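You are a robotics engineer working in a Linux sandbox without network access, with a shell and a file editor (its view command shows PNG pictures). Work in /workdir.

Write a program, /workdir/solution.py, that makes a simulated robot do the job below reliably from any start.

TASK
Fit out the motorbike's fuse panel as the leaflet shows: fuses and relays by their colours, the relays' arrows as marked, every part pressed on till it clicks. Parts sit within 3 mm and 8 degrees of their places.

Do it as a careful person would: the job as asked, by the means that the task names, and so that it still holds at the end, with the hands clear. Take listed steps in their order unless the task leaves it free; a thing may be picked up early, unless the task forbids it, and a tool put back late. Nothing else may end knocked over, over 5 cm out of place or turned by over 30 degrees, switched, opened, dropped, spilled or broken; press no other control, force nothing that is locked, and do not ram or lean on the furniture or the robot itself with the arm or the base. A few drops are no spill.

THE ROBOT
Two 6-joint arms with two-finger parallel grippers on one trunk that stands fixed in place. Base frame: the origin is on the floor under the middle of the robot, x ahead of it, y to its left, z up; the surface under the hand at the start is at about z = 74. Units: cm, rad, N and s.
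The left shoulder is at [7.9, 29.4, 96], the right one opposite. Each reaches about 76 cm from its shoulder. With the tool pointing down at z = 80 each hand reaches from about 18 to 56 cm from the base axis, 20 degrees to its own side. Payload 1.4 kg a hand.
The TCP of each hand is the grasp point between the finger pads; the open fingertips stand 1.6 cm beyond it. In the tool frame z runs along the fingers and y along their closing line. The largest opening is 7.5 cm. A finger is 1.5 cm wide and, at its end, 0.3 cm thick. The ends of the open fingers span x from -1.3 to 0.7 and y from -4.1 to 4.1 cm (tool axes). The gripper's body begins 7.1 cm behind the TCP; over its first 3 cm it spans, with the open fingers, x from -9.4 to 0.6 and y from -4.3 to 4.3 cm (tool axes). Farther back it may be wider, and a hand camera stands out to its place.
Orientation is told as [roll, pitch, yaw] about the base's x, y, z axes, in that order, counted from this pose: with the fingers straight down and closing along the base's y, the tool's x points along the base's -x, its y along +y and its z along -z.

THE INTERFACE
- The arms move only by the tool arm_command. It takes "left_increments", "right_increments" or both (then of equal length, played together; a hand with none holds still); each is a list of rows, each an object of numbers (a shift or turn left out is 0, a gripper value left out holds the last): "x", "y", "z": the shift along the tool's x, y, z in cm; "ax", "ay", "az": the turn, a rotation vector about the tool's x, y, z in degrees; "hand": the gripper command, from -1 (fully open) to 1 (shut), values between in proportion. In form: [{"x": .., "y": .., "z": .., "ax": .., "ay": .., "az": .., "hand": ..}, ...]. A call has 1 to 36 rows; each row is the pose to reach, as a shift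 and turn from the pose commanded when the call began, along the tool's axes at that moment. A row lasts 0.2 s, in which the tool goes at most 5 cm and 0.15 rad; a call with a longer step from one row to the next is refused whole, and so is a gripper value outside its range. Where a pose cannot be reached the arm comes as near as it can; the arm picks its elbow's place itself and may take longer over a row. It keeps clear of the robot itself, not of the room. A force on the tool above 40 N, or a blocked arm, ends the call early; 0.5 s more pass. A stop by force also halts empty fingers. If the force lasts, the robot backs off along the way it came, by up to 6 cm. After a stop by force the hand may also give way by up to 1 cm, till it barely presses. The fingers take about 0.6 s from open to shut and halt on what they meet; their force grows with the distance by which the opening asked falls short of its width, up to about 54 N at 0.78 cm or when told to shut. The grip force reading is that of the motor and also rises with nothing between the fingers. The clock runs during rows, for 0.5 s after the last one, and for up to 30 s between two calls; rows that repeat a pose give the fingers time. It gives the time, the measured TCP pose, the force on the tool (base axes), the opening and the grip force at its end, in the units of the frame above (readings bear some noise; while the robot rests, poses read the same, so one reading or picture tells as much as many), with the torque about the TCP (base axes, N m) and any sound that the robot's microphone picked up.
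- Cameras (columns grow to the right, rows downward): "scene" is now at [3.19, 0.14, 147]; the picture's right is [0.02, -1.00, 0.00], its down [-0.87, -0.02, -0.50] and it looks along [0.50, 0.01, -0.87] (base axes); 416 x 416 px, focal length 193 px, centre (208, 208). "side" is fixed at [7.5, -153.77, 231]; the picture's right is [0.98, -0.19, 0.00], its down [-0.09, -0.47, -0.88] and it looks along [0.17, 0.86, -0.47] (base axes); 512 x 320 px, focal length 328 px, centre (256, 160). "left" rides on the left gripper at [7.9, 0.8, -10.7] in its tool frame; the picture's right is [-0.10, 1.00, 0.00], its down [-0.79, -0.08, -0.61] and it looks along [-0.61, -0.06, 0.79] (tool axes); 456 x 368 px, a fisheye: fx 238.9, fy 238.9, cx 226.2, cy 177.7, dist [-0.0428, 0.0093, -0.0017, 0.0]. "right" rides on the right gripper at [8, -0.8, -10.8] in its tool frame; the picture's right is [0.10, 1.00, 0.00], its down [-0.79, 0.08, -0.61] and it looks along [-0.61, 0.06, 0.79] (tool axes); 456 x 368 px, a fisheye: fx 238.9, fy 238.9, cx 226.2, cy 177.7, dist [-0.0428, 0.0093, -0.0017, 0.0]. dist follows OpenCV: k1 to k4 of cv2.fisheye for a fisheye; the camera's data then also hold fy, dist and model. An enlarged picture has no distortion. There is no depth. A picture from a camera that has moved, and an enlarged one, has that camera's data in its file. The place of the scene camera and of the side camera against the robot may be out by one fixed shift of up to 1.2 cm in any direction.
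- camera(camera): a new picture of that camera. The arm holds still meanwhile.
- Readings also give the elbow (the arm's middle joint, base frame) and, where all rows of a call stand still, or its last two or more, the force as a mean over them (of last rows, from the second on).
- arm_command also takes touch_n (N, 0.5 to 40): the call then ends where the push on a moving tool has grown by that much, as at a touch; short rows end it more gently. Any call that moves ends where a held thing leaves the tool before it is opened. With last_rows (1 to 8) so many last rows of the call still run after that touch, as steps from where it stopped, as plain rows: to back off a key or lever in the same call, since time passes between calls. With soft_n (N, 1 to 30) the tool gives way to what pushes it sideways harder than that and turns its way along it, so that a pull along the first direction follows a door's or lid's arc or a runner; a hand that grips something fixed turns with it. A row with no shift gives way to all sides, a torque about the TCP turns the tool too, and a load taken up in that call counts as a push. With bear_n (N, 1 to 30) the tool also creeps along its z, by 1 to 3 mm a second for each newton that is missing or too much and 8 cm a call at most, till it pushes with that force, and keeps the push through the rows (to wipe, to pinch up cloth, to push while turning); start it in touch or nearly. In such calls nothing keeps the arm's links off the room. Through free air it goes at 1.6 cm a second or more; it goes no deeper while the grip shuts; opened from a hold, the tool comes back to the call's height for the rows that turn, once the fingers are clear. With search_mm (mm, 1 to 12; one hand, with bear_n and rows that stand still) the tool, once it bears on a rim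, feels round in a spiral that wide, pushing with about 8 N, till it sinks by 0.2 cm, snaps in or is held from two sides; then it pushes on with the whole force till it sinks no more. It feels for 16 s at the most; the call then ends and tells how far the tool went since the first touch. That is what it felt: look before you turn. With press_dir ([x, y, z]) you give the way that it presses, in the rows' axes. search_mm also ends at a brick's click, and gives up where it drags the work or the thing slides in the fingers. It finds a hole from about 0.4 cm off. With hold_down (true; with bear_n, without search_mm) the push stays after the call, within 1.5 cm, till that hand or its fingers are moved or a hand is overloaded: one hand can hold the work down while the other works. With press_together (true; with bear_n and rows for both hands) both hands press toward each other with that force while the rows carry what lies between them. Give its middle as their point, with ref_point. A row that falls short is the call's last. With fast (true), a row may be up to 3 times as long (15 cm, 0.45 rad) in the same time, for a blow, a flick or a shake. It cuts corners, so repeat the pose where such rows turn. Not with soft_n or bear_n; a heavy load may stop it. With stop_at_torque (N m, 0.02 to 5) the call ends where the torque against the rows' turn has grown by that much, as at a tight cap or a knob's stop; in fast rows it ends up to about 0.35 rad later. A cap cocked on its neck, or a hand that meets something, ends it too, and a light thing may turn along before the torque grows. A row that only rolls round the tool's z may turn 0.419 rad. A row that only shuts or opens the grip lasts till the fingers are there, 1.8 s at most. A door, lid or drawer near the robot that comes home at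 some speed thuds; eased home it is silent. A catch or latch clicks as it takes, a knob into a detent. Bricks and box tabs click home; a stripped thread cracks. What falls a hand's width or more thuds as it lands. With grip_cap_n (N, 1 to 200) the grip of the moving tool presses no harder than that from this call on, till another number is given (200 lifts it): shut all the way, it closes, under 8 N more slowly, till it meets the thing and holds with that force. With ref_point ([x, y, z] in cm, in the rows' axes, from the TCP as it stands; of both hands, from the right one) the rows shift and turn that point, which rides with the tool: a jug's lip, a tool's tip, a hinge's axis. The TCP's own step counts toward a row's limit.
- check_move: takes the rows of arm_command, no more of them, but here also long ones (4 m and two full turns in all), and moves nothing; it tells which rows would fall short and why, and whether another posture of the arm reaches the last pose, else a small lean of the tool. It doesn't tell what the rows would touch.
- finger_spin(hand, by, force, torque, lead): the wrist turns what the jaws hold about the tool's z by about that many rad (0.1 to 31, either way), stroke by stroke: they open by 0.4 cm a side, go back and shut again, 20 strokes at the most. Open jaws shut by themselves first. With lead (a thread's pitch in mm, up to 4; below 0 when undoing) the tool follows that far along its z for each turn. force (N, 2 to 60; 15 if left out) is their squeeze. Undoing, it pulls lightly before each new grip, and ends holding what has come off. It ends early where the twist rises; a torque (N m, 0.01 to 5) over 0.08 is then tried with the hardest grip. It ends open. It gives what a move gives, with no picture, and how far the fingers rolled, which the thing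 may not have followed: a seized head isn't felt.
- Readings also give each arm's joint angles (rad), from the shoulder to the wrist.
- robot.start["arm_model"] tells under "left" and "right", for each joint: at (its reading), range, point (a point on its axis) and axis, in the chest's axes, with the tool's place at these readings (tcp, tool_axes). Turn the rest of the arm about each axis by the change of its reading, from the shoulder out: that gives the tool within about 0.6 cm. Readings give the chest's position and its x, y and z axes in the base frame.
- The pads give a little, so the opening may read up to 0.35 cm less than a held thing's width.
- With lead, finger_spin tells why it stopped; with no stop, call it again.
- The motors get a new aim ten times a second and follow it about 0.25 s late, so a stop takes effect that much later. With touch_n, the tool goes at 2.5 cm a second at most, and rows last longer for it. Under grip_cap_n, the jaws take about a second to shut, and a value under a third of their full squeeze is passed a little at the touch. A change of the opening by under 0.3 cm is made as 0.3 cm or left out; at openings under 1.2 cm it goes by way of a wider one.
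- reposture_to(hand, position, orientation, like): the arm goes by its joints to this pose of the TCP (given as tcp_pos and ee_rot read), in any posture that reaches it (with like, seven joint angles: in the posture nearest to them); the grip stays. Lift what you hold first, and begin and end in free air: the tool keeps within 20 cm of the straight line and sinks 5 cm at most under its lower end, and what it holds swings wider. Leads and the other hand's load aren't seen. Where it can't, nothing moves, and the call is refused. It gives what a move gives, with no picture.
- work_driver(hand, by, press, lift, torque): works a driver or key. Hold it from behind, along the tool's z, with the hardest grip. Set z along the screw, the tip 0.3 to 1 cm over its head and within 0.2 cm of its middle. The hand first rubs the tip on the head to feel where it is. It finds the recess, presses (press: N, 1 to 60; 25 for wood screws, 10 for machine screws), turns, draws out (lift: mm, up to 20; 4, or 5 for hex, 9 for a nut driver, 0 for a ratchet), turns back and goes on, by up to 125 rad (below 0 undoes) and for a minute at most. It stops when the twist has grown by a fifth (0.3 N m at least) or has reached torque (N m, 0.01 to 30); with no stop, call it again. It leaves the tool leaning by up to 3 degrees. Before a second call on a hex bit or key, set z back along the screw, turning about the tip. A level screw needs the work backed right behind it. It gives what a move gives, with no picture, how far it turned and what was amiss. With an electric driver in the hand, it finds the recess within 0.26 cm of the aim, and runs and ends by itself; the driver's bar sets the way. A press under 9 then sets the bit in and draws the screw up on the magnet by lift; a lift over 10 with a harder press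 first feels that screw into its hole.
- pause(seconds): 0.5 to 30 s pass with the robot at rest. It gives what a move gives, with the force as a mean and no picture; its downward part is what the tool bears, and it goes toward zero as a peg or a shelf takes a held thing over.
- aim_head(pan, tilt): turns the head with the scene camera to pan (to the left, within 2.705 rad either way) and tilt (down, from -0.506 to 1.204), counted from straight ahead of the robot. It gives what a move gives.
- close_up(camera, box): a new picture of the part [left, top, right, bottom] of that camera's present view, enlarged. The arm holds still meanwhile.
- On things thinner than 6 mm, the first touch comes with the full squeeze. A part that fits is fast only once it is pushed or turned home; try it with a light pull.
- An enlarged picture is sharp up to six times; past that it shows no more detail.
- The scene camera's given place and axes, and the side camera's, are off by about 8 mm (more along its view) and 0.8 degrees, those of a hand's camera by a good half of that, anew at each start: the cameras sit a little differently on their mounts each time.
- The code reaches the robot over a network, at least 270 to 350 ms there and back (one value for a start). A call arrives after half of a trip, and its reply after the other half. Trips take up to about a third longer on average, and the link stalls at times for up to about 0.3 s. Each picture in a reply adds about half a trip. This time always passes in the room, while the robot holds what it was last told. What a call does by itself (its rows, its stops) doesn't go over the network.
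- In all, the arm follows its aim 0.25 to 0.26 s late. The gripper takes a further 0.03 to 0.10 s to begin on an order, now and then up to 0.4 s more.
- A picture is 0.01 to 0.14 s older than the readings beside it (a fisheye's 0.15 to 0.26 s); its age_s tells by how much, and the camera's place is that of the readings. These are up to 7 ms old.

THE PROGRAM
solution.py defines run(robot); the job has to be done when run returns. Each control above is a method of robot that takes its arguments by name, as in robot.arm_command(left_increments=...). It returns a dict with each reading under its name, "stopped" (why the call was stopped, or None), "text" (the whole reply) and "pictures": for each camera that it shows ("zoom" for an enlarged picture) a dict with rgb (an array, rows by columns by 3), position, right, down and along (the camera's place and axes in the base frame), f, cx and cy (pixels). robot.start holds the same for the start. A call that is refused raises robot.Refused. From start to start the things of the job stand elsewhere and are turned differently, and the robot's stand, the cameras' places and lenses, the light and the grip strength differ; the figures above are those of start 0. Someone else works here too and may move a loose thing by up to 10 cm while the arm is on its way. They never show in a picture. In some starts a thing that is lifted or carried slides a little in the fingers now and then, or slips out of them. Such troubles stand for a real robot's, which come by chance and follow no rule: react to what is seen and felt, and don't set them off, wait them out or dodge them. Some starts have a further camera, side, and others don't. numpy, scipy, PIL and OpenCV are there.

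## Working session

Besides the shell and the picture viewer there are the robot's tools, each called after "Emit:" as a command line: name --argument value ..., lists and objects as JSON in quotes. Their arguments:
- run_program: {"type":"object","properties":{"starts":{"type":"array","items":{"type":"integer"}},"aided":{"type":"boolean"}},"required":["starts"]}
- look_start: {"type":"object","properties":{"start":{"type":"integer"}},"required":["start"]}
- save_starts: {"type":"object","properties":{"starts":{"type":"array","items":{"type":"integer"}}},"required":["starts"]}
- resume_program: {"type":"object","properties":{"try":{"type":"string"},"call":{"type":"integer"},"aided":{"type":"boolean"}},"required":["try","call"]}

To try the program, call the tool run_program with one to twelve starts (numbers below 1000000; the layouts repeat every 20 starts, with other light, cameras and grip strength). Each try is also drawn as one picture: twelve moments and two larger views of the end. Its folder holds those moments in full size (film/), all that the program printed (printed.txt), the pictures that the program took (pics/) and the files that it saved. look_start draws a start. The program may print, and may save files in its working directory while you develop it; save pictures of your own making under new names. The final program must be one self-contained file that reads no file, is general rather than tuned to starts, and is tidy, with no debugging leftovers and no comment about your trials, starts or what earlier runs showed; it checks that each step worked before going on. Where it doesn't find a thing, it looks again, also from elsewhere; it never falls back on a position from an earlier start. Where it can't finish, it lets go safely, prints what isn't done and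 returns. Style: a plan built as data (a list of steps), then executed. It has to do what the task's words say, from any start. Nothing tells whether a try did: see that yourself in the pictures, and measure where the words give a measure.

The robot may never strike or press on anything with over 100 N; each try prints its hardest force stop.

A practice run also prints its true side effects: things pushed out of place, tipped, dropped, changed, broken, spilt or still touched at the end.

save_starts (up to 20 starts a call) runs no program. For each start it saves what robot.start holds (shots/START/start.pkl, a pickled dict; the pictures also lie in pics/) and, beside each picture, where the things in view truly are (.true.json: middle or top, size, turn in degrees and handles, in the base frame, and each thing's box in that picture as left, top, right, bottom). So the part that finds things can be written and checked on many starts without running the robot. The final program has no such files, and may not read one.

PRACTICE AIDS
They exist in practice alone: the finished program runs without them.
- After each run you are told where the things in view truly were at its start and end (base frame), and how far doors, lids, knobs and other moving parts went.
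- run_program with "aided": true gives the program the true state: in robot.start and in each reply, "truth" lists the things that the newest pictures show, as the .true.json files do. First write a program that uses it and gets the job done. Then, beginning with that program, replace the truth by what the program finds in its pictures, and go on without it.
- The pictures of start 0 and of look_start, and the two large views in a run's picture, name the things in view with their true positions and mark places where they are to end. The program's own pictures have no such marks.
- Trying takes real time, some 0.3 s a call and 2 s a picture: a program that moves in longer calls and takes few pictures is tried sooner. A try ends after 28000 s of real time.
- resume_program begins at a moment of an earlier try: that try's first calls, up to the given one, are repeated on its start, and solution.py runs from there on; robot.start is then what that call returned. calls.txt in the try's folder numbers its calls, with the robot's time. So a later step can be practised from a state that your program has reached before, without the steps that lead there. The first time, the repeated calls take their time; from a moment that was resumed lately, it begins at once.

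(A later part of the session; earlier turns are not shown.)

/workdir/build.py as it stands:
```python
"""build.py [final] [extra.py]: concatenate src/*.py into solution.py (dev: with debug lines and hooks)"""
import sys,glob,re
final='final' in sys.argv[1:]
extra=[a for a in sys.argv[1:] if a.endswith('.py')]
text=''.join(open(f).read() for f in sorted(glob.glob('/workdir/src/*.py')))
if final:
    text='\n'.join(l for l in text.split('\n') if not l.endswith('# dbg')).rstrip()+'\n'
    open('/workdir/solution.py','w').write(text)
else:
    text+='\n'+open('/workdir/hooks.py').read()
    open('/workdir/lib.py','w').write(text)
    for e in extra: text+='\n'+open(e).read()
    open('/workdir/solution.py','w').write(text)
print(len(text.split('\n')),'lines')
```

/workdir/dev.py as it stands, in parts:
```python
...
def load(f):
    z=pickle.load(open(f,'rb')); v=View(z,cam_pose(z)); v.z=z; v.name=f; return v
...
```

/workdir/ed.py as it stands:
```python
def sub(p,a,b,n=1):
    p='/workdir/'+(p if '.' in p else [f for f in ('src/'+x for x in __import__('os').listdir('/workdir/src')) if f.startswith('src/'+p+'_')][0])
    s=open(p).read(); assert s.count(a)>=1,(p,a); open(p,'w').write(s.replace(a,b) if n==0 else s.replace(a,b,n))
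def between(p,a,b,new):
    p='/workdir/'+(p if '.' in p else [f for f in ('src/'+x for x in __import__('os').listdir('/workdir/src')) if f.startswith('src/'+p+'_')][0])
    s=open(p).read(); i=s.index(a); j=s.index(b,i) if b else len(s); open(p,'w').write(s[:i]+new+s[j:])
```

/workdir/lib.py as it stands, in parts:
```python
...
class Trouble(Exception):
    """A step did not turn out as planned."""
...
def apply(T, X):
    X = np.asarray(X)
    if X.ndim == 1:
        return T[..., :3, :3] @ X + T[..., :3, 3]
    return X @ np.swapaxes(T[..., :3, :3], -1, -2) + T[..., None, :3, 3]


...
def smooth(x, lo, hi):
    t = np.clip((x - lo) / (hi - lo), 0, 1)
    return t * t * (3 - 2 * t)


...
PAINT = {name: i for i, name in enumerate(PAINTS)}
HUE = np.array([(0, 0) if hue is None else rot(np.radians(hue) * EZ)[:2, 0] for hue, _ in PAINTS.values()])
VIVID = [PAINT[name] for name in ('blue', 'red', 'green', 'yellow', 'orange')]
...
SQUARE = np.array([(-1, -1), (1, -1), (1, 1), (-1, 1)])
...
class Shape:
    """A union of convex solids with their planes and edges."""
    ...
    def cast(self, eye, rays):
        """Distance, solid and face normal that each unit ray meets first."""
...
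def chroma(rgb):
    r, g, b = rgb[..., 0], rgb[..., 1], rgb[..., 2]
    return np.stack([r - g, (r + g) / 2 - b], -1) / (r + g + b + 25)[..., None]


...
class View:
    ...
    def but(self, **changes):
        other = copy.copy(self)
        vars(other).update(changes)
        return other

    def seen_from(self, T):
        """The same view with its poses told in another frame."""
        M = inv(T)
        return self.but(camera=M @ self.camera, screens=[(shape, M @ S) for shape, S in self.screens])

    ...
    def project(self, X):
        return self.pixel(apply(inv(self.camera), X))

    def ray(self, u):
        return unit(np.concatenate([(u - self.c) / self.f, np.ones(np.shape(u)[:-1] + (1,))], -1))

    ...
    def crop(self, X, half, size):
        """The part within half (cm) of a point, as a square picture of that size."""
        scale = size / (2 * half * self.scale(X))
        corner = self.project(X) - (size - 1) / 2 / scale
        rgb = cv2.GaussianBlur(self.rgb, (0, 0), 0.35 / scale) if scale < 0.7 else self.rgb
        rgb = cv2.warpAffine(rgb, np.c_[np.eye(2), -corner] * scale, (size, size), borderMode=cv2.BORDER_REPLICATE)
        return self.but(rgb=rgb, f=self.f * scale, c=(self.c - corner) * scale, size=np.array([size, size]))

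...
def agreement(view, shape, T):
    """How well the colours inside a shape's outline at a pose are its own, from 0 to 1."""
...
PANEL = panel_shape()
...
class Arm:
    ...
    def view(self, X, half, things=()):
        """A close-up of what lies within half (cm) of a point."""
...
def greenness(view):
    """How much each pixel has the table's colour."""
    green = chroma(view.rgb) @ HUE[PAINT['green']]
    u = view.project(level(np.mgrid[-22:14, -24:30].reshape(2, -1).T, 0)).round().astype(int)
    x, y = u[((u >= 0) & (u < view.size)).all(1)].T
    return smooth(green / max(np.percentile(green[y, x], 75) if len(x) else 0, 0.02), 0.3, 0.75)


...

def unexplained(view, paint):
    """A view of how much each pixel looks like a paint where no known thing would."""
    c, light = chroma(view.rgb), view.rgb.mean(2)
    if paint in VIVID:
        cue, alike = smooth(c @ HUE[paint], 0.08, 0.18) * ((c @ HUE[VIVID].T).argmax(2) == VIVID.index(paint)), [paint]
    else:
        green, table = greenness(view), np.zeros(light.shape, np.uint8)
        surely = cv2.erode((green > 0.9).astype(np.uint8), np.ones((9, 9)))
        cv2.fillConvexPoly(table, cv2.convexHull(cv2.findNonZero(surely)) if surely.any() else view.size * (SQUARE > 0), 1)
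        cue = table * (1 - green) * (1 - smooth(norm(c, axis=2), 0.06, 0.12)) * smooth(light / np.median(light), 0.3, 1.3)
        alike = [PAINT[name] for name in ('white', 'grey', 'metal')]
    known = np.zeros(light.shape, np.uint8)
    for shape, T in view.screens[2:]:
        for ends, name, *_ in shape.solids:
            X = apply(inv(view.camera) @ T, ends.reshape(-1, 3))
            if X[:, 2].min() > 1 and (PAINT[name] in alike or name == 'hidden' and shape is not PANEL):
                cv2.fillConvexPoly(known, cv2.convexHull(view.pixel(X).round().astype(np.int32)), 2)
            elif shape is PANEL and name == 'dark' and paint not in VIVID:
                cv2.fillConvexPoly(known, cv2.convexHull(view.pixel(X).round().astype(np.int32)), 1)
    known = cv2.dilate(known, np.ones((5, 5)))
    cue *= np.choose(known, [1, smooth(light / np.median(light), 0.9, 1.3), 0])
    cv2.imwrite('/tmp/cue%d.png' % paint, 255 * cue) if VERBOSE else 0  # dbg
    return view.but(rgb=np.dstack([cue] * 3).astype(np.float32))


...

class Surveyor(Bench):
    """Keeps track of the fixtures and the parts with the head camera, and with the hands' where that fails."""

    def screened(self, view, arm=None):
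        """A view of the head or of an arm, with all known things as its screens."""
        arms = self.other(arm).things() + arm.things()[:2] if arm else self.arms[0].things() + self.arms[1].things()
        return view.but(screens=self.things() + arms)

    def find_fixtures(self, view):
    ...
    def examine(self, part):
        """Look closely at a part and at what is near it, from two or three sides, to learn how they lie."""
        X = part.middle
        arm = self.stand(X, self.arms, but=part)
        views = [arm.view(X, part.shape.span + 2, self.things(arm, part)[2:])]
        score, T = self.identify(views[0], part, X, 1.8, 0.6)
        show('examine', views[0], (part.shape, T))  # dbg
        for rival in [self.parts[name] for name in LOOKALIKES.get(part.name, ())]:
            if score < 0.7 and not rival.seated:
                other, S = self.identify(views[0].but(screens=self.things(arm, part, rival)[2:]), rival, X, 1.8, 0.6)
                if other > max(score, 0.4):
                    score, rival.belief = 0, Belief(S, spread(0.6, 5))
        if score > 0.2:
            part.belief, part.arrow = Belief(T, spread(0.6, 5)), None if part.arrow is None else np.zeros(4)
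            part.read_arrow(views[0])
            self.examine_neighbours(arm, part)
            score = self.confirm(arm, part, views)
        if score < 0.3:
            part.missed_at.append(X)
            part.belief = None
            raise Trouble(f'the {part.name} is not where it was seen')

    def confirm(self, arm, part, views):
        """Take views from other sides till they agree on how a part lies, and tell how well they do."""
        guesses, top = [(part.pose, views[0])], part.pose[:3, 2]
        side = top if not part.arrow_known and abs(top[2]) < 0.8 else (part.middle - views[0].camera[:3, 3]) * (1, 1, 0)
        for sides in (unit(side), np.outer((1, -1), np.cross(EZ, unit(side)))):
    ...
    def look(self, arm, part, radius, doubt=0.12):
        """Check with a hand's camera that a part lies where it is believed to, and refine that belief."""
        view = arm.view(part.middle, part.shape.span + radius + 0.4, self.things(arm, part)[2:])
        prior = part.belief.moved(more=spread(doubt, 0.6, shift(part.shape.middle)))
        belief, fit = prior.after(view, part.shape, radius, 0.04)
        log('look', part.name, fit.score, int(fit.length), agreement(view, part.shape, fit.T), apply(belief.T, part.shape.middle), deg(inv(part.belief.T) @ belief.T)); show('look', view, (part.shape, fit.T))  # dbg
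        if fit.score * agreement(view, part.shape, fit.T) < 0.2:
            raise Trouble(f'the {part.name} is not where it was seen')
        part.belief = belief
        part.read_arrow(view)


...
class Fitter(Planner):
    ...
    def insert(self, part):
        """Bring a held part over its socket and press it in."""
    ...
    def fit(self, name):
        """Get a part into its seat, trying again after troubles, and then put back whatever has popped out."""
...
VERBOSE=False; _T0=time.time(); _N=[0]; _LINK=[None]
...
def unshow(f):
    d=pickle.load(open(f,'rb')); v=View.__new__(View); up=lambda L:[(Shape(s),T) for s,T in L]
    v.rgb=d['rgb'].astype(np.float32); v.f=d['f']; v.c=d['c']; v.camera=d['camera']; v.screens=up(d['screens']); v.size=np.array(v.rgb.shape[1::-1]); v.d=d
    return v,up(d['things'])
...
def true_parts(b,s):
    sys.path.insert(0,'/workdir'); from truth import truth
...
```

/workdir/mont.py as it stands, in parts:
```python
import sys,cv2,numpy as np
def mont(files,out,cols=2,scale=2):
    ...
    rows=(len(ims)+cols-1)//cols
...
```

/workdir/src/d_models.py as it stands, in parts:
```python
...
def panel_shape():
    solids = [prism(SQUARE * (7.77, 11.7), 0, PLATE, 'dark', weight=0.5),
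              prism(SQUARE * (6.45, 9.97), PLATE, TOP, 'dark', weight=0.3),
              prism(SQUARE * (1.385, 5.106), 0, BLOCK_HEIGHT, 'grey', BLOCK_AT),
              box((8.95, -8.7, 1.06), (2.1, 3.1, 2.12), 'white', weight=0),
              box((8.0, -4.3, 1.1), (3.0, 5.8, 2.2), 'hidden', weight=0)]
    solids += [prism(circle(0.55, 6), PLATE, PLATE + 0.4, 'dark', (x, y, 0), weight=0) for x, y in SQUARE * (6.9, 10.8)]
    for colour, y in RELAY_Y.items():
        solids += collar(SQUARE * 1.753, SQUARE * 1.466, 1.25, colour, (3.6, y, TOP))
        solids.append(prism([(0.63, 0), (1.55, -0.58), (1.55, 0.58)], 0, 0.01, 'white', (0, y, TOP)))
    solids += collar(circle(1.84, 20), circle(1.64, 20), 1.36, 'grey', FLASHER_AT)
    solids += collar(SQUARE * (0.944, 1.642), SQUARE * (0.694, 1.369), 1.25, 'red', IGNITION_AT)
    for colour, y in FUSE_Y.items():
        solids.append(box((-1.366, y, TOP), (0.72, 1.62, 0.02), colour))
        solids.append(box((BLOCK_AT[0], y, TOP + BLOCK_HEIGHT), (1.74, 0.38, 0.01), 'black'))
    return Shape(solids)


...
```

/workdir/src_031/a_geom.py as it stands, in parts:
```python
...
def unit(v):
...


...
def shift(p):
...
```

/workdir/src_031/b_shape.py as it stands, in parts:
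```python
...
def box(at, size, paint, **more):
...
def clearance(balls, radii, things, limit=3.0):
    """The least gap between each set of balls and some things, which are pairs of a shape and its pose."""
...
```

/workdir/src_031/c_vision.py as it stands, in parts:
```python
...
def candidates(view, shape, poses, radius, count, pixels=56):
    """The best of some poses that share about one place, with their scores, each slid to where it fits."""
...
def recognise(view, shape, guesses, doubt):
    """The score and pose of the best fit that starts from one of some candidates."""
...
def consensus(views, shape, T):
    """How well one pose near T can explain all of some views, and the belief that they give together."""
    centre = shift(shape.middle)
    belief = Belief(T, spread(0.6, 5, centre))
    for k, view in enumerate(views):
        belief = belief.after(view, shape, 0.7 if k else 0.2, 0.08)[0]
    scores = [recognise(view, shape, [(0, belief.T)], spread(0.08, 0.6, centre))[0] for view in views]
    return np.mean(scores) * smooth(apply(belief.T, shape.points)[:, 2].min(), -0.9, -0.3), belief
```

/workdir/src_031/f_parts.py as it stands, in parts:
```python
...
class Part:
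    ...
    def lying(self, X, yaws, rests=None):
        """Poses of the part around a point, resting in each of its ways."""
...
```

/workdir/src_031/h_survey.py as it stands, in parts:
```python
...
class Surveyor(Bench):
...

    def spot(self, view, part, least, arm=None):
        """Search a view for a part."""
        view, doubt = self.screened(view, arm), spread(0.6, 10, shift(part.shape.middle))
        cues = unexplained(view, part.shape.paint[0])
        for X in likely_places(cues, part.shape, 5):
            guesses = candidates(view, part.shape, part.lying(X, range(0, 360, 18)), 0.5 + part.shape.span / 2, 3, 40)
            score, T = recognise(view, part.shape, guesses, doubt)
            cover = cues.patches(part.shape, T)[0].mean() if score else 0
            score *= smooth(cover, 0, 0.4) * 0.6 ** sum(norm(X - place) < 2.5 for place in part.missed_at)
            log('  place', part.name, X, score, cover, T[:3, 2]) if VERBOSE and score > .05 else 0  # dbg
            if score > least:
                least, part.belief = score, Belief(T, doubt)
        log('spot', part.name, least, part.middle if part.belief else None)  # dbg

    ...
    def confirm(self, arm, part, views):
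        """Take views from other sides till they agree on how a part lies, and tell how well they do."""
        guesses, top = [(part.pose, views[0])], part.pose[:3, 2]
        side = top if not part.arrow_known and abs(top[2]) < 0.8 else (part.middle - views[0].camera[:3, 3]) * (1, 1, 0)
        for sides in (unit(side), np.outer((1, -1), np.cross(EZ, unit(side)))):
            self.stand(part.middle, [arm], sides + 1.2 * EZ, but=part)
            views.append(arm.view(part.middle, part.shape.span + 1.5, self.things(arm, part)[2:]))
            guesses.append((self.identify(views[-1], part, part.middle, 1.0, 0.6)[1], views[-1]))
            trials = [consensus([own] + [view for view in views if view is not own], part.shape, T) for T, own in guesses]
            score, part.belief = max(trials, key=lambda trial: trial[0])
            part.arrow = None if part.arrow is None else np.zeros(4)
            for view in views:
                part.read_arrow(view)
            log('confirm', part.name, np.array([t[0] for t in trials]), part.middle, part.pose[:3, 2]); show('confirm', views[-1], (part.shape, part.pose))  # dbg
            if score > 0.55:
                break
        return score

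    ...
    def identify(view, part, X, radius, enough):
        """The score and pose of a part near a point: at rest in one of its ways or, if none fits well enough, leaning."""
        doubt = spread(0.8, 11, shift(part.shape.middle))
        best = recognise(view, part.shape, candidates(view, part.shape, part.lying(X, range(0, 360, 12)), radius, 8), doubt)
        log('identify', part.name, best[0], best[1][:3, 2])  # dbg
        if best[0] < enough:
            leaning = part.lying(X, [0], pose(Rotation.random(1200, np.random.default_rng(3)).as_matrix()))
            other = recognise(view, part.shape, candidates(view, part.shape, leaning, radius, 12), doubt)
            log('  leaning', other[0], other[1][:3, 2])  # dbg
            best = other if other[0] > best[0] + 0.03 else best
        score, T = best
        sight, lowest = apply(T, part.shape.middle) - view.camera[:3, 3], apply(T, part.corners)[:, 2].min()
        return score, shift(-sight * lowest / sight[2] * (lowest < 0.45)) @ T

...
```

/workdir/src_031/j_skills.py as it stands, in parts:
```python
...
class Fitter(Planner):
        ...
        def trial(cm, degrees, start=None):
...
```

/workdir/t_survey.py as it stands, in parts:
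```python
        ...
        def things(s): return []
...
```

```bash
cd /workdir; cat t_survey.py t_seen.py; cat truth.py | head -30
```

```text
from lib import *
import lib,sys,glob
from mont import mont
lib.VERBOSE='-v' in sys.argv
quiet='-q' in sys.argv
if quiet: lib.log=lambda *a:0
names={'white relay':'white relay','blue relay':'blue relay','flasher can':'flasher can','ignition unit':'red ignition unit','lid':'clear fuse lid',**{c+' fuse':c+' blade fuse' for c in FUSE_Y}}
ims=[]
for f in [a for a in sys.argv[1:] if a[0]!='-']:
    s=int(re.search(r'start(\d+)',f).group(1)); v,_=unshow(f)
    b=Surveyor.__new__(Surveyor); b.parts=make_parts(); b.fixtures={}
    class A:
        def things(s): return []
    t=true_parts(b,s)
    from truth import truth
    P=np.array([*np.array(truth(s%20)['fuse stand']['centre'][:2])+(14.3,-11.6),74])
    b.arms=[A(),A()]; b.ground=[(TABLE,np.eye(4)),(SHELF,shift(-P)),(PANEL,np.eye(4))]
    b.park=lambda *a:0; b.overview=lambda X:v; b.gains=1
    t0=time.time(); b.survey()
    print(s,'%.0fs'%(time.time()-t0),len(b.fixtures),' '.join('%s:%s'%(k[:8],'--' if not p.belief else '%.1f'%norm(p.middle-t[names[k]]['at']) if names[k] in t else '?') for k,p in b.parts.items()))
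    c=chroma(v.rgb); print('table',np.median(c,(0,1))*100)
    ims.append(draw(v,b.things()[3:],spacing=4))
mont(ims,'/tmp/m.png',2,1)
from lib import *
import lib,sys,glob
from offline import NAMES
from truth import truth
def seen(s,run=None):
    return restore(sorted(glob.glob('/workdir/runs/0[12][90]_start%d/ck_*_seen.pkl'%s))[-1])
if __name__=='__main__':
  for s in range(20):
    b=seen(s); t=true_parts(b,s); row=[]
    for k,n in NAMES.items():
        p=b.parts[k]
        row.append('  none ' if not p.belief else '   ?   ' if n not in t else '%4.2f%s'%(norm(p.middle-t[n]['at']),' a?' if not p.arrow_known else '   '))
    print('%2d'%s,' '.join(row),'leaf',b.fixtures['leaflet'][1][:2,3].round(1))
import json,glob
def truth(s):
    T={}
    for f in glob.glob(f'/workdir/shots/{s}/pics/*.true.json'):
        for t in json.load(open(f))['things']: T[t['name']]=t
    return T
```

```bash
cd /workdir; python3 - <<'E'
import sys; sys.path.insert(0,'/workdir')
from ed import *
between('h','def unexplained(view, paint):','class Surveyor','''def first_hits(view, u, things):
    """The depth and paint of the thing that each pixel shows. Fittings that are only roughly known count as dark."""
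    eye, rays = view.camera[:3, 3], view.ray(u) @ view.camera[:3, :3].T
    depth, paint = np.full(len(u), 200.0), np.zeros(len(u), int)
    for shape, T in things:
        far, solid, _ = shape.cast(apply(inv(T), eye), rays @ T[:3, :3])
        paints = np.where((shape is PANEL) & (shape.weight == 0), PAINT['dark'], shape.paint)
        depth, paint = np.minimum(depth, far), np.where(far < depth, paints[solid], paint)
    return eye + rays * depth[:, None], paint


def unexplained(view, paint):
    """A view of how much each pixel looks like a paint where no known thing would."""
    c, light = chroma(view.rgb), view.rgb.mean(2) / np.median(view.rgb.mean(2))
    grid = np.mgrid[:view.size[1]:2, :view.size[0]:2][::-1].transpose(1, 2, 0)
    known = first_hits(view, grid.reshape(-1, 2), view.screens[2:])[1].reshape(grid.shape[:2])

    def showing(*paints):
        return cv2.resize(cv2.dilate(np.isin(known, paints).astype(np.uint8), np.ones((3, 3))), view.size.tolist())

    if paint in VIVID:
        cue = smooth(c @ HUE[paint], 0.08, 0.18) * ((c @ HUE[VIVID].T).argmax(2) == VIVID.index(paint))
        cue *= 1 - showing(paint, PAINT['hidden'])
    else:
        green, table = greenness(view), np.zeros(light.shape, np.uint8)
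        surely = cv2.erode((green > 0.9).astype(np.uint8), np.ones((9, 9)))
        cv2.fillConvexPoly(table, cv2.convexHull(cv2.findNonZero(surely)) if surely.any() else view.size * (SQUARE > 0), 1)
        cue = table * (1 - green) * (1 - smooth(norm(c, axis=2), 0.06, 0.12)) * smooth(light, 0.3, 1.3)
        cue *= np.where(showing(PAINT['dark']), smooth(light, 0.9, 1.3), 1)
        cue *= 1 - showing(*(PAINT[name] for name in ('white', 'grey', 'metal', 'hidden')))
    cv2.imwrite('/tmp/cue%d.png' % paint, 255 * cue) if VERBOSE else 0  # dbg
    return view.but(rgb=np.dstack([cue] * 3).astype(np.float32))


def likely_places(cues, shape, count):
    """The points at which the strongest patches of a shape's size would lie."""
    size = min(shape.span, 3) * cues.f / cues.camera[2, 3] / 2.5
    blob = cv2.GaussianBlur(cues.rgb[..., 0], (0, 0), size)
    y, x = np.nonzero((blob == cv2.dilate(blob, np.ones((int(3 * size) | 1,) * 2))) & (blob > 0.04))
    X = first_hits(cues, np.c_[x, y][np.argsort(-blob[y, x])], cues.screens)[0]
    sight = X - cues.camera[:3, 3]
    X += sight / sight[:, 2:] * (shape.high - shape.low).min() / 2
    return X[(X[:, 2] < 8) & (np.abs(X[:, :2] - (-1, 9)) < (28, 40)).all(1)][:count]


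''')
sub('h','"""The depth and paint of the thing that each pixel shows. Fittings that are only roughly known count as dark."""','"""The point on some things that each pixel shows, and its paint. The panel\'s rough fittings count as dark."""')
sub('h','''        if fit.score * agreement(view, part.shape, fit.T) < 0.2:
            raise Trouble(f'the {part.name} is not where it was seen')
        part.belief = belief
''','''        if fit.length < 120:
            return
        if fit.score * agreement(view, part.shape, fit.T) < 0.2:
            self.lose(part)
        part.belief = belief
''')
sub('h','''        if score < 0.3:
            part.missed_at.append(X)
            part.belief = None
            raise Trouble(f'the {part.name} is not where it was seen')
''','''        if score < 0.3:
            self.lose(part)

    @staticmethod
    def lose(part):
        part.missed_at.append(part.middle)
        part.belief = None
        raise Trouble(f'the {part.name} is not where it was seen')
''')
E
python3 build.py; cp lib.py /tmp/lib_new.py; for s in 28 29 30 31 32 33 34 35 36 37 38 39; do ls runs/031_start$s/d*_survey.pkl | head -1; done > /tmp/sv.txt; for s in 0 1 2 3 4 5 6 7; do ls runs/024_start*$s/d*_survey.pkl 2>/dev/null| head -1; done >> /tmp/sv.txt; cat /tmp/sv.txt | tail -8; (python3 t_survey.py -q $(head -10 /tmp/sv.txt) | grep -v table > /tmp/a.txt &  python3 t_survey.py -q $(tail -10 /tmp/sv.txt) | grep -v table > /tmp/b.txt; wait); cat /tmp/a.txt /tmp/b.txt
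```

```text
2177 lines
runs/024_start20/d002_survey.pkl
runs/024_start21/d002_survey.pkl
runs/024_start22/d002_survey.pkl
runs/024_start23/d002_survey.pkl
runs/024_start24/d002_survey.pkl
runs/024_start25/d002_survey.pkl
runs/024_start26/d002_survey.pkl
runs/024_start27/d002_survey.pkl
28 18s 5 white re:0.2 blue rel:0.8 yellow f:0.2 green fu:0.2 red fuse:0.3 blue fus:0.3 flasher :0.3 ignition:0.2 lid:0.4
29 19s 5 white re:0.4 blue rel:0.4 yellow f:0.3 green fu:0.3 red fuse:0.2 blue fus:0.3 flasher :27.9 ignition:1.5 lid:0.7
30 17s 5 white re:0.3 blue rel:0.4 yellow f:0.3 green fu:0.3 red fuse:? blue fus:0.3 flasher :2.1 ignition:0.2 lid:0.4
31 17s 5 white re:0.3 blue rel:0.2 yellow f:0.3 green fu:0.2 red fuse:0.4 blue fus:0.2 flasher :9.6 ignition:0.3 lid:0.2
32 17s 5 white re:0.6 blue rel:0.3 yellow f:0.3 green fu:0.2 red fuse:0.3 blue fus:0.2 flasher :12.5 ignition:0.2 lid:0.4
33 17s 5 white re:0.3 blue rel:0.7 yellow f:0.3 green fu:0.2 red fuse:0.3 blue fus:0.2 flasher :0.2 ignition:1.1 lid:0.2
34 18s 5 white re:0.3 blue rel:0.3 yellow f:0.3 green fu:0.3 red fuse:0.3 blue fus:0.3 flasher :26.2 ignition:1.5 lid:0.2
35 18s 5 white re:0.8 blue rel:0.3 yellow f:0.2 green fu:0.2 red fuse:0.3 blue fus:0.2 flasher :7.1 ignition:0.2 lid:0.4
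36 17s 5 white re:0.3 blue rel:0.2 yellow f:0.2 green fu:0.2 red fuse:0.3 blue fus:0.2 flasher :14.9 ignition:0.3 lid:0.4
37 17s 5 white re:0.4 blue rel:0.3 yellow f:0.3 green fu:0.2 red fuse:0.3 blue fus:0.2 flasher :0.3 ignition:0.3 lid:0.6
38 20s 5 white re:0.3 blue rel:0.7 yellow f:0.3 green fu:0.2 red fuse:0.2 blue fus:0.2 flasher :17.7 ignition:0.2 lid:0.4
39 18s 5 white re:0.3 blue rel:0.2 yellow f:0.2 green fu:0.2 red fuse:0.2 blue fus:0.2 flasher :15.8 ignition:0.3 lid:0.5
20 18s 5 white re:0.3 blue rel:0.4 yellow f:0.2 green fu:0.2 red fuse:0.2 blue fus:0.2 flasher :0.4 ignition:0.2 lid:0.3
21 17s 5 white re:0.4 blue rel:0.3 yellow f:0.2 green fu:0.2 red fuse:0.3 blue fus:0.3 flasher :0.2 ignition:0.3 lid:0.3
22 18s 5 white re:0.2 blue rel:0.3 yellow f:0.3 green fu:0.2 red fuse:0.2 blue fus:0.2 flasher :1.5 ignition:0.3 lid:0.4
23 18s 5 white re:0.3 blue rel:0.3 yellow f:0.3 green fu:0.2 red fuse:0.3 blue fus:0.3 flasher :51.5 ignition:0.2 lid:0.3
24 16s 5 white re:0.4 blue rel:0.3 yellow f:0.2 green fu:0.1 red fuse:0.2 blue fus:0.2 flasher :24.4 ignition:0.3 lid:0.3
25 18s 5 white re:0.9 blue rel:0.3 yellow f:0.3 green fu:0.3 red fuse:0.3 blue fus:0.2 flasher :7.4 ignition:0.3 lid:0.8
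26 17s 5 white re:0.4 blue rel:0.3 yellow f:0.3 green fu:0.7 red fuse:0.2 blue fus:0.8 flasher :21.9 ignition:0.1 lid:0.5
27 22s 5 white re:1.1 blue rel:0.3 yellow f:0.2 green fu:0.3 red fuse:0.3 blue fus:0.3 flasher :25.6 ignition:1.1 lid:0.5
```

```bash
cd /workdir; python3 t_survey.py -v $(sed -n '2p;3p;4p;16p' /tmp/sv.txt) 2>&1| grep -E "flasher can|^[0-9]"| cut -c1-150
```

```text
[  15   0 t   0]   place flasher can [-19.97 -15.85   1.5 ] 0.49 0.33 [-0.22  0.01  0.98]
[  16   0 t   0]   place flasher can [ 7.66 -9.05  3.62] 0.58 0.57 [-0.15 -0.01 -0.99]
[  17   0 t   0]   place flasher can [-6.59 -6.43  5.14] 0.08 0.12 [0.96 0.27 0.01]
[  18   0 t   0] spot flasher can 0.58 [ 6.56 -9.02  3.59]
29 18s 5 white re:0.4 blue rel:0.4 yellow f:0.3 green fu:0.3 red fuse:0.2 blue fus:0.3 flasher :27.9 ignition:1.5 lid:0.7
[  33   0 t   0]   place flasher can [10.76 -8.7   1.5 ] 0.66 0.36 [-0.11 -0.99  0.01]
[  34   0 t   0]   place flasher can [-6.58 -6.18  5.14] 0.08 0.11 [ 0.12 -0.06  0.99]
[  36   0 t   0] spot flasher can 0.66 [ 9.58 -7.82  1.32]
30 16s 5 white re:0.3 blue rel:0.4 yellow f:0.3 green fu:0.3 red fuse:? blue fus:0.3 flasher :2.1 ignition:0.2 lid:0.4
[  51   0 t   0]   place flasher can [ 7.69 -8.9   3.62] 0.63 0.62 [-0.16 -0.02 -0.99]
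[  52   0 t   0]   place flasher can [13.55 -3.53  1.5 ] 0.35 0.21 [-0.03 -1.    0.06]
[  52   0 t   0]   place flasher can [-6.57 -6.32  5.14] 0.09 0.12 [ 0.   -0.05  1.  ]
[  54   0 t   0] spot flasher can 0.63 [ 6.58 -8.82  3.59]
31 17s 5 white re:0.3 blue rel:0.2 yellow f:0.3 green fu:0.2 red fuse:0.4 blue fus:0.2 flasher :9.6 ignition:0.3 lid:0.2
[  70   0 t   0]   place flasher can [ 7.86 36.46  1.5 ] 0.59 0.87 [ 0.48 -0.88 -0.07]
[  71   0 t   0]   place flasher can [-21.92  -4.57   1.5 ] 0.51 0.48 [-0.17 -0.97 -0.16]
[  72   0 t   0]   place flasher can [ 7.79 -9.01  3.62] 0.58 0.64 [-0.12  0.02 -0.99]
[  72   0 t   0]   place flasher can [-6.45 -6.42  5.14] 0.09 0.13 [ 1.    0.04 -0.08]
[  73   0 t   0] spot flasher can 0.59 [ 7.34 37.21  1.54]
23 18s 5 white re:0.3 blue rel:0.3 yellow f:0.3 green fu:0.2 red fuse:0.3 blue fus:0.3 flasher :51.5 ignition:0.2 lid:0.3
```

```bash
cd /workdir; cat > /tmp/t5.py <<'E'
import sys,glob; sys.path.insert(0,'/workdir')
import lib; from lib import *
from mont import mont
c=[]
for f in glob.glob('runs/031_start3[345]/d*_sight.pkl')+glob.glob('runs/031_start3[35]/d1*_socket.pkl'):
    d=pickle.load(open(f,'rb')); cam=inv(d['things'][0][1])@d['camera']
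    X=apply(inv(cam),np.array([8,-5,1.])); u=X[:2]/X[2]*d['f']+d['c']
    if cam[0,3]>2 and (u>60).all() and (u<np.array(d['rgb'].shape[1::-1])-60).all(): c.append((cam[0,3]/cam[2,3],f))
c.sort(reverse=True); ims=[]
for _,f in c[:18:3]:
    v,th=unshow(f); v=v.seen_from(th[0][1]); w=v.crop(np.array([8,-5,1.]),7,560); print(f,v.camera[:3,3])
    im=(255*(w.rgb[...,::-1]/255)**0.55).astype(np.uint8).copy()
    for k in (3,4):
        s=Shape([PANEL.solids[k]])
        for A,B in zip(w.project(s.a),w.project(s.b)): cv2.line(im,tuple(A.astype(int)),tuple(B.astype(int)),(0,255,255),1)
    ims.append(im)
mont(ims,'/tmp/m.png',3,1)
E
python3 /tmp/t5.py; python3 -c "
from lib import *
for s in range(20): t=true_parts(None,s); print(s,t['flasher can']['at'].round(1),end='; ')"
```

```text
runs/031_start35/d115_socket.pkl [  8.78 -13.1   19.15]
runs/031_start35/d123_socket.pkl [  8.23 -12.99  22.54]
runs/031_start35/d121_socket.pkl [ 6.47 23.26 23.39]
runs/031_start35/d005_sight.pkl [ 2.86  1.28 29.57]
0 [10.4 11.5  1.5]; 1 [ 11.  -18.7   1.5]; 2 [ 8.6 -6.5  3. ]; 3 [-22.2  -5.    1.5]; 4 [-17.1 -13.5   1.5]; 5 [  7.9 -15.6   1.5]; 6 [-13.4   0.7   1.5]; 7 [-16.3 -19.8   1.5]; 8 [ 11.6 -20.1   1.5]; 9 [-20.5 -15.3   1.5]; 10 [ 8.5 -7.6  3.1]; 11 [13.7 -2.7  1.5]; 12 [16.3 -1.2  1.5]; 13 [  6.5 -15.5   1.5]; 14 [-18.2  -0.4   1.5]; 15 [  3.4 -14.6   1.5]; 16 [  4.3 -23.5   2.3]; 17 [-11.6  -5.6   1.5]; 18 [-10.2  -4.7   1.5]; 19 [  6.8 -24.    1.5]; 
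```

View /tmp/m.png

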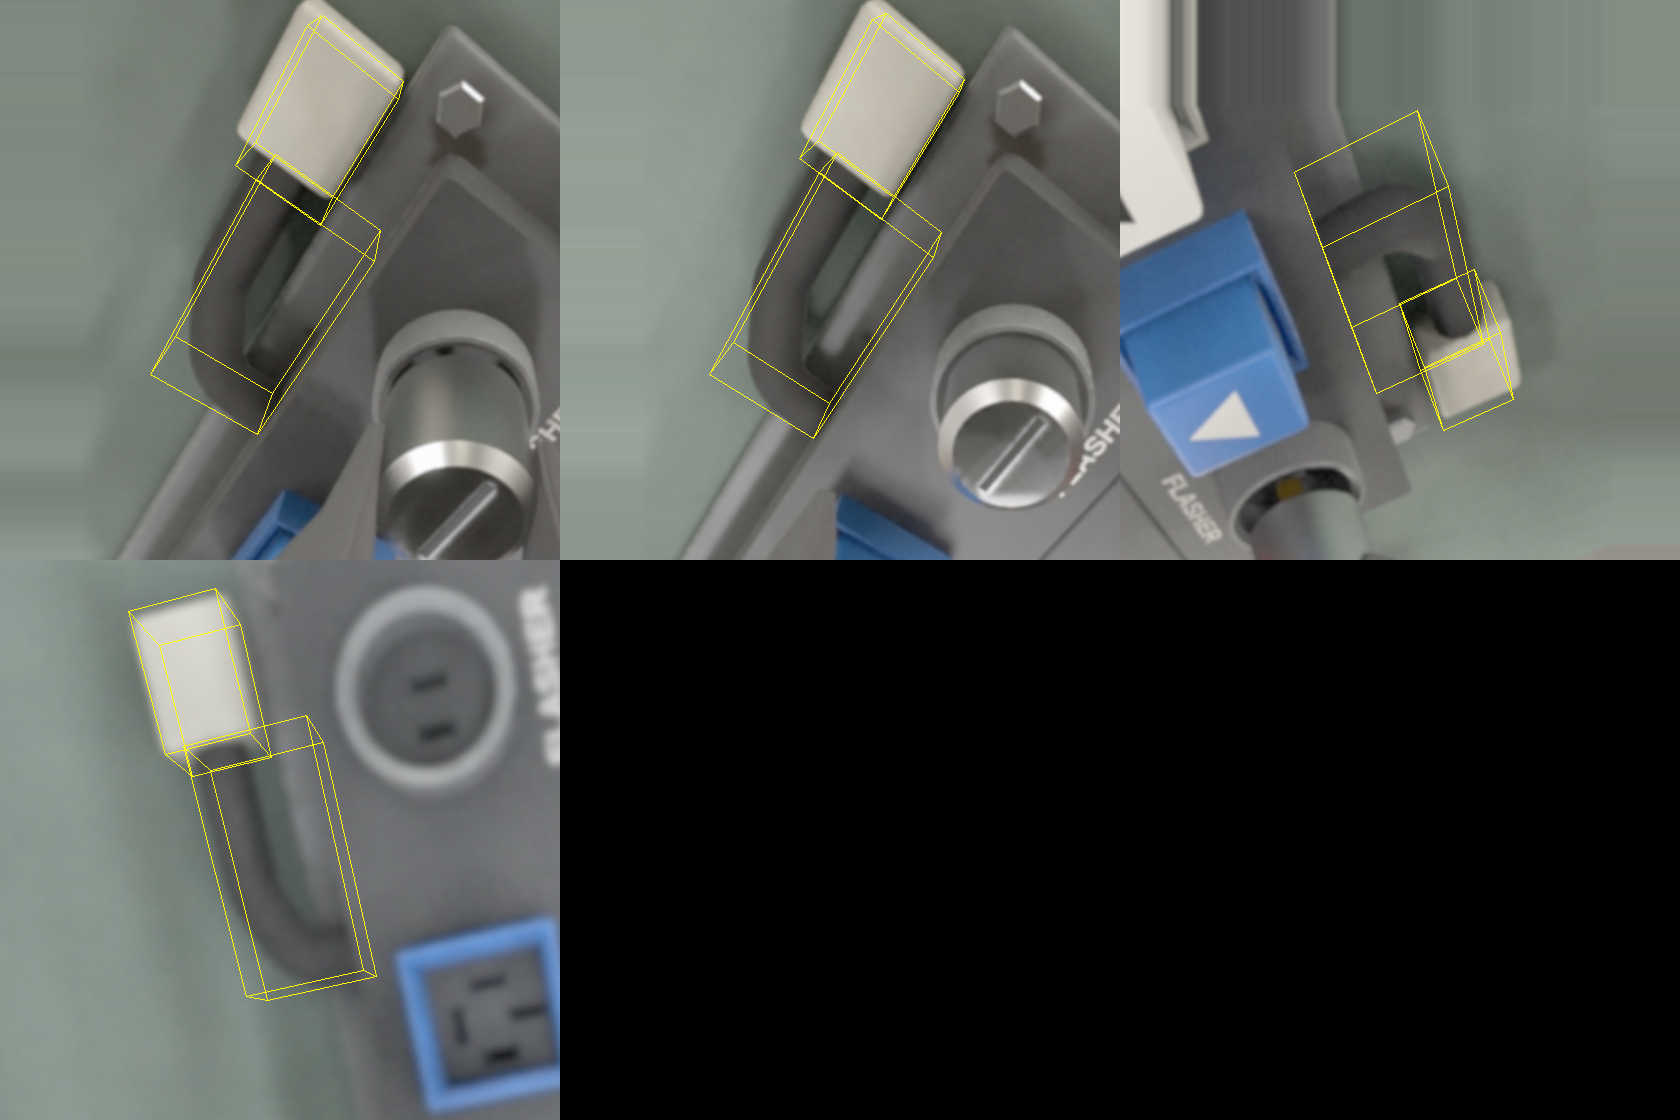

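```bash
cd /workdir; python3 - <<'E'
import sys; sys.path.insert(0,'/workdir')
from ed import *
sub('d','''              box((8.95, -8.7, 1.06), (2.1, 3.1, 2.12), 'white', weight=0),
              box((8.0, -4.3, 1.1), (3.0, 5.8, 2.2), 'hidden', weight=0)]''','''              box((9.0, -8.8, 0.8), (2.2, 3.2, 1.6), 'white', weight=0),
              box((8.9, -4.7, 0.8), (1.3, 5.0, 1.6), 'hidden', weight=0),
              box((7.7, -2.2, 1.1), (2.5, 1.5, 2.2), 'hidden', weight=0)]''')
sub('c','''    return np.mean(scores) * smooth(apply(belief.T, shape.points)[:, 2].min(), -0.9, -0.3), belief''','''    return np.mean(scores), belief''')
sub('h','''    def spot(self, view, part, least, arm=None):''','''    def sunk(self, part, poses):
        """How far a part at some poses reaches into the fixed things."""
        points = apply(poses, np.vstack([part.corners, (part.corners + part.shape.middle) / 2]))
        return -clearance(points, np.zeros(points.shape[-2]), self.ground + list(self.fixtures.values()), 0.1)

    def match(self, view, part, guesses, doubt):
        """The best score and pose of a part from some candidates, each drawn toward the camera out of fixed things."""
        found = []
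        for guess in guesses:
            score, T = recognise(view, part.shape, [guess], doubt)
            poses = shift(np.arange(0, 6, 0.2)[:, None] * unit(view.camera[:3, 3] - apply(T, part.shape.middle))) @ T
            depth = self.sunk(part, poses)
            if depth[0] > 0.6:
                score, T = recognise(view, part.shape, [(0, poses[np.argmax(depth < 0.2)])], doubt / 10)
            found.append((score, T))
        return max(found, key=lambda f: f[0])

    def spot(self, view, part, least, arm=None):''')
sub('h',"score, T = recognise(view, part.shape, guesses, doubt)\n            cover","score, T = self.match(view, part, guesses, doubt)\n            cover")
sub('h','''    @staticmethod
    def identify(view, part, X, radius, enough):''','''    def identify(self, view, part, X, radius, enough):''')
sub('h',"best = recognise(view, part.shape, candidates(view, part.shape, part.lying(X, range(0, 360, 12)), radius, 8), doubt)","best = self.match(view, part, candidates(view, part.shape, part.lying(X, range(0, 360, 12)), radius, 8), doubt)")
sub('h',"other = recognise(view, part.shape, candidates(view, part.shape, leaning, radius, 12), doubt)","other = self.match(view, part, candidates(view, part.shape, leaning, radius, 12), doubt)")
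sub('h','''            score, part.belief = max(trials, key=lambda trial: trial[0])
''','''            trials = [(score * smooth(-self.sunk(part, belief.T), -1.0, -0.4), belief) for score, belief in trials]
            score, part.belief = max(trials, key=lambda trial: trial[0])
''')
E
python3 build.py; (python3 t_survey.py -v $(head -10 /tmp/sv.txt) 2>&1 | grep -E "flasher can|^[0-9]" > /tmp/a.txt &  python3 t_survey.py -v $(tail -10 /tmp/sv.txt) 2>&1| grep -E "flasher can|^[0-9]" > /tmp/b.txt; wait); cat /tmp/a.txt /tmp/b.txt | sed -E 's/^\[[^]]*\] +//; s/flasher can//' | awk '/^place/{split($0,a,"]"); split(a[2],b," "); if (b[1]<0.15) next} /^spot/{next} {print}'
```

```text
2195 lines
place  [ 12.18 -19.87   1.5 ] 0.73 0.59 [ 0.09  0.99 -0.06]
place  [ 8.04 -9.03  3.1 ] 0.47 0.39 [-0.33  0.04  0.94]
28 19s 5 white re:0.2 blue rel:0.8 yellow f:0.2 green fu:0.2 red fuse:0.3 blue fus:0.3 flasher :0.3 ignition:0.2 lid:0.4
place  [-19.97 -15.85   1.5 ] 0.5 0.33 [-0.24  0.02  0.97]
place  [ 8.07 -9.04  3.1 ] 0.55 0.64 [-0.13 -0.01 -0.99]
29 20s 5 white re:0.4 blue rel:0.4 yellow f:0.3 green fu:0.3 red fuse:0.2 blue fus:0.3 flasher :28.2 ignition:1.0 lid:0.7
place  [10.76 -8.7   1.5 ] 0.67 0.33 [-0.06 -1.    0.05]
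30 18s 5 white re:0.3 blue rel:0.4 yellow f:0.3 green fu:0.3 red fuse:? blue fus:0.3 flasher :0.4 ignition:0.2 lid:0.4
place  [ 8.09 -8.93  3.1 ] 0.62 0.7 [-0.15 -0.02 -0.99]
place  [13.55 -3.53  1.5 ] 0.35 0.21 [-0.03 -1.    0.06]
31 18s 5 white re:0.3 blue rel:0.2 yellow f:0.3 green fu:0.2 red fuse:0.4 blue fus:0.2 flasher :9.2 ignition:0.3 lid:0.2
place  [ 8.05 -8.87  3.1 ] 0.62 0.71 [-0.16 -0.02 -0.99]
place  [15.43 -0.67  1.5 ] 0.23 0.16 [-0.27  0.95 -0.12]
32 18s 5 white re:1.4 blue rel:0.3 yellow f:0.3 green fu:0.2 red fuse:0.3 blue fus:0.2 flasher :12.2 ignition:0.2 lid:0.4
place  [  6.63 -15.95   1.5 ] 0.64 0.64 [-0.4  -0.92 -0.04]
place  [ 8.02 -8.95  3.1 ] 0.54 0.65 [-0.15  0.04 -0.99]
33 18s 5 white re:0.3 blue rel:1.5 yellow f:0.3 green fu:0.2 red fuse:0.3 blue fus:0.2 flasher :0.2 ignition:0.2 lid:0.2
place  [-17.44  -0.37   1.5 ] 0.45 0.7 [-0.2   0.12  0.97]
place  [ 8.01 -8.91  3.1 ] 0.62 0.71 [-0.16 -0.03 -0.99]
34 19s 5 white re:0.3 blue rel:0.3 yellow f:0.3 green fu:0.3 red fuse:0.3 blue fus:0.3 flasher :26.5 ignition:0.6 lid:0.2
place  [  3.51 -14.7    1.5 ] 0.47 0.58 [ 0.08 -0.06  1.  ]
place  [ 8.15 -8.78  3.1 ] 0.61 0.74 [-0.14 -0.05 -0.99]
35 20s 5 white re:0.8 blue rel:0.3 yellow f:0.2 green fu:0.2 red fuse:0.3 blue fus:0.2 flasher :7.1 ignition:0.2 lid:0.4
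place  [ 8.01 -8.93  3.1 ] 0.61 0.66 [-0.16 -0.01 -0.99]
place  [  5.76 -23.43   1.5 ] 0.51 0.26 [ 0.01 -0.01 -1.  ]
36 19s 5 white re:0.3 blue rel:0.2 yellow f:0.2 green fu:0.2 red fuse:0.3 blue fus:0.2 flasher :14.9 ignition:0.3 lid:0.4
place  [-11.76  -5.4    1.5 ] 0.71 0.48 [-0.57  0.82  0.  ]
place  [ 8.04 -8.86  3.1 ] 0.6 0.69 [-0.15 -0.01 -0.99]
37 19s 5 white re:0.4 blue rel:0.3 yellow f:0.3 green fu:0.2 red fuse:0.3 blue fus:0.2 flasher :0.3 ignition:0.3 lid:0.6
place  [-10.56  -4.68   1.5 ] 0.51 0.53 [ 0.08 -0.19  0.98]
place  [ 8.13 -8.82  3.1 ] 0.64 0.77 [-0.13 -0.02 -0.99]
place  [-6.39 -6.32  5.14] 0.16 0.16 [ 0.03 -0.1   0.99]
38 21s 5 white re:0.3 blue rel:0.7 yellow f:0.3 green fu:0.2 red fuse:0.2 blue fus:0.2 flasher :18.0 ignition:0.2 lid:0.4
place  [ 8.06 -8.8   3.1 ] 0.55 0.68 [-0.15 -0.04 -0.99]
place  [  6.83 -23.47   1.5 ] 0.3 0.24 [-0.    0.06  1.  ]
39 18s 5 white re:0.3 blue rel:0.2 yellow f:0.2 green fu:0.2 red fuse:0.2 blue fus:0.7 flasher :15.6 ignition:0.3 lid:0.5
place  [10.48 11.12  1.5 ] 0.65 0.64 [-0.06 -0.98 -0.18]
place  [ 8.08 -8.8   3.1 ] 0.59 0.7 [-0.17 -0.03 -0.99]
20 19s 5 white re:0.3 blue rel:0.4 yellow f:0.2 green fu:0.2 red fuse:0.2 blue fus:0.2 flasher :0.4 ignition:0.2 lid:0.3
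place  [ 11.15 -19.2    1.5 ] 0.66 0.64 [-0.28 -0.96 -0.06]
place  [ 8.3 -9.2  3.1] 0.53 0.47 [-0.13  0.08 -0.99]
place  [-6.31 -6.49  5.14] 0.16 0.16 [ 0.04 -0.04  1.  ]
21 18s 5 white re:0.4 blue rel:0.3 yellow f:0.2 green fu:0.2 red fuse:0.3 blue fus:0.3 flasher :0.2 ignition:0.3 lid:0.3
place  [10.1  -6.29  1.5 ] 0.75 0.5 [-0.28  0.95 -0.12]
22 19s 5 white re:0.2 blue rel:0.3 yellow f:0.3 green fu:0.2 red fuse:0.2 blue fus:0.2 flasher :0.2 ignition:0.3 lid:0.4
place  [ 7.86 36.46  1.5 ] 0.59 0.87 [ 0.48 -0.88 -0.07]
place  [-21.92  -4.57   1.5 ] 0.51 0.48 [-0.17 -0.97 -0.16]
place  [ 8.17 -9.01  3.1 ] 0.58 0.69 [-0.13  0.01 -0.99]
23 18s 5 white re:0.3 blue rel:0.3 yellow f:0.3 green fu:0.2 red fuse:0.3 blue fus:0.3 flasher :51.5 ignition:0.2 lid:0.3
place  [-16.72 -14.02   1.5 ] 0.54 0.58 [ 0.51 -0.86  0.02]
place  [ 8.19 -9.12  3.1 ] 0.56 0.67 [-0.13  0.08 -0.99]
24 18s 5 white re:0.4 blue rel:0.3 yellow f:0.2 green fu:0.1 red fuse:0.2 blue fus:0.2 flasher :24.7 ignition:0.3 lid:0.3
place  [  8.9  -15.58   1.5 ] 0.44 0.51 [-0.11 -0.18  0.98]
place  [ 8.05 -8.79  3.1 ] 0.61 0.73 [-0.14 -0.03 -0.99]
25 20s 5 white re:0.9 blue rel:0.3 yellow f:0.3 green fu:0.3 red fuse:0.3 blue fus:0.2 flasher :7.2 ignition:0.3 lid:0.8
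place  [-13.55   0.48   1.5 ] 0.47 0.65 [-0.09  0.03  1.  ]
place  [ 7.95 -8.7   3.1 ] 0.55 0.69 [-0.16 -0.04 -0.99]
26 18s 5 white re:0.4 blue rel:0.3 yellow f:0.3 green fu:0.5 red fuse:0.2 blue fus:0.8 flasher :22.3 ignition:0.1 lid:0.5
place  [ 7.9  20.35  1.5 ] 0.49 0.8 [ 0.02  0.13 -0.99]
place  [-16.02 -19.57   1.5 ] 0.43 0.49 [-0.02  0.01  1.  ]
place  [ 8.15 -8.98  3.1 ] 0.62 0.74 [-0.13 -0.01 -0.99]
place  [ -5.21 -13.28   1.5 ] 0.34 0.38 [-0.23  0.96 -0.13]
27 24s 5 white re:1.1 blue rel:0.3 yellow f:0.2 green fu:0.3 red fuse:0.3 blue fus:0.3 flasher :25.9 ignition:0.2 lid:0.5
```

```bash
cd /workdir; python3 - <<'E'
import sys; sys.path.insert(0,'/workdir')
from ed import *
sub('h','''        paints = np.where((shape is PANEL) & (shape.weight == 0), PAINT['dark'], shape.paint)
        depth, paint = np.minimum(depth, far), np.where(far < depth, paints[solid], paint)
''','''        depth, paint = np.minimum(depth, far), np.where(far < depth, shape.paint[solid], paint)
''')
sub('h'," and its paint. The panel's rough fittings count as dark."," and its paint.")
sub('d',"(1.3, 5.0, 1.6), 'hidden'","(1.3, 5.0, 1.6), 'dark'")
sub('d',"(2.5, 1.5, 2.2), 'hidden'","(2.5, 1.5, 2.2), 'dark'")
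E
python3 build.py; python3 t_survey.py -v $(sed -n '3p;15p;16p;20p' /tmp/sv.txt) 2>&1| grep -E "flasher can|^[0-9]|fixture"| sed -E 's/^\[[^]]*\] +//; s/flasher can//'
```

```text
2194 lines
fixture board 0.71 [14.34 35.82 -0.01 -0.16  0.12 -0.75]
fixture fuse stand 0.78 [-14.52  11.47   0.04   0.09  -0.04   0.2 ]
fixture relay stand 0.81 [-0.04 18.01  0.01  0.01 -0.    0.2 ]
fixture flasher stand 0.73 [  0.07 -18.02   0.04  -0.04  -0.06   0.01]
place  [11.07 -8.44  1.5 ] 0.34 0.19 [-0.05 -1.    0.06]
place  [-6.58 -6.18  5.14] 0.08 0.11 [ 0.12 -0.06  0.99]
spot  0.5 None
place  [11.07 -8.44  1.5 ] 0.34 0.19 [-0.05 -1.    0.06]
place  [-6.58 -6.18  5.14] 0.08 0.11 [ 0.12 -0.06  0.99]
spot  0.34 [ 8.16 -7.7   2.96]
30 21s 5 white re:0.3 blue rel:0.4 yellow f:0.3 green fu:0.3 red fuse:? blue fus:0.3 flasher :0.4 ignition:0.2 lid:0.4
fixture board 0.71 [14.41 36.02 -0.06 -0.    0.03  0.11]
fixture fuse stand 0.78 [-14.53  11.48   0.04   0.05  -0.05   0.1 ]
fixture relay stand 0.86 [ 3.29 16.46  0.03  0.07 -0.01  0.57]
fixture flasher stand 0.87 [  0.02 -18.     0.08  -0.05  -0.04  -0.09]
place  [10.21 -5.74  1.5 ] 0.75 0.43 [-0.28  0.95 -0.12]
place  [-6.4  -6.4   5.14] 0.11 0.13 [-0.01  0.02  1.  ]
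place  [ 0.07 -6.55  5.14] 0.05 0.07 [-0.01  0.02 -1.  ]
spot  0.75 [ 8.43 -6.61  2.92]
22 18s 5 white re:0.2 blue rel:0.3 yellow f:0.3 green fu:0.2 red fuse:0.2 blue fus:0.2 flasher :0.2 ignition:0.3 lid:0.4
fixture board 0.32 [22.14 39.77  0.01  0.05 -0.   24.28]
fixture fuse stand 0.79 [-14.55  11.5    0.09   0.09  -0.07   0.1 ]
fixture relay stand 0.81 [ -3.33  20.56   0.04   0.09  -0.04 -11.23]
fixture flasher stand 0.86 [ -0.   -18.     0.07  -0.06  -0.02   0.17]
place  [ 7.86 36.46  1.5 ] 0.59 0.87 [ 0.48 -0.88 -0.07]
place  [-21.92  -4.57   1.5 ] 0.51 0.48 [-0.17 -0.97 -0.16]
place  [-6.45 -6.42  5.14] 0.09 0.13 [ 1.    0.04 -0.08]
place  [ 0.04 -6.52  5.14] 0.07 0.08 [-0.02  0.01 -1.  ]
spot  0.59 [ 7.34 37.21  1.54]
23 18s 5 white re:0.3 blue rel:0.3 yellow f:0.3 green fu:0.2 red fuse:0.3 blue fus:0.3 flasher :51.5 ignition:0.2 lid:0.3
fixture board 0.65 [14.35 35.97 -0.04 -0.03  0.04  0.09]
fixture fuse stand 0.79 [-14.56  11.49   0.07   0.09  -0.05   0.22]
fixture relay stand 0.82 [-1.81 16.9   0.04  0.05 -0.04 -2.2 ]
fixture flasher stand 0.74 [  0.05 -18.15   0.06  -0.05  -0.05   0.82]
place  [ 7.9  20.35  1.5 ] 0.49 0.8 [ 0.02  0.13 -0.99]
place  [-16.02 -19.57   1.5 ] 0.43 0.49 [-0.02  0.01  1.  ]
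place  [ -5.21 -13.28   1.5 ] 0.34 0.38 [-0.23  0.96 -0.13]
place  [-6.51 -6.38  5.14] 0.12 0.13 [ 0.02 -0.16  0.99]
place  [ 0.06 -6.4   5.14] 0.06 0.07 [-0.01 -0.02 -1.  ]
spot  0.5 None
place  [-16.02 -19.57   1.5 ] 0.43 0.49 [-0.02  0.01  1.  ]
place  [-6.51 -6.38  5.14] 0.12 0.13 [ 0.02 -0.16  0.99]
place  [ -8.58 -12.3    4.94] 0.11 0.15 [-0.24  0.96 -0.15]
place  [ 0.06 -6.4   5.14] 0.06 0.07 [-0.01 -0.02 -1.  ]
spot  0.43 [-16.68 -19.48   2.23]
27 27s 5 white re:1.1 blue rel:0.3 yellow f:0.2 green fu:0.3 red fuse:0.3 blue fus:0.3 flasher :0.9 ignition:0.2 lid:0.5
```

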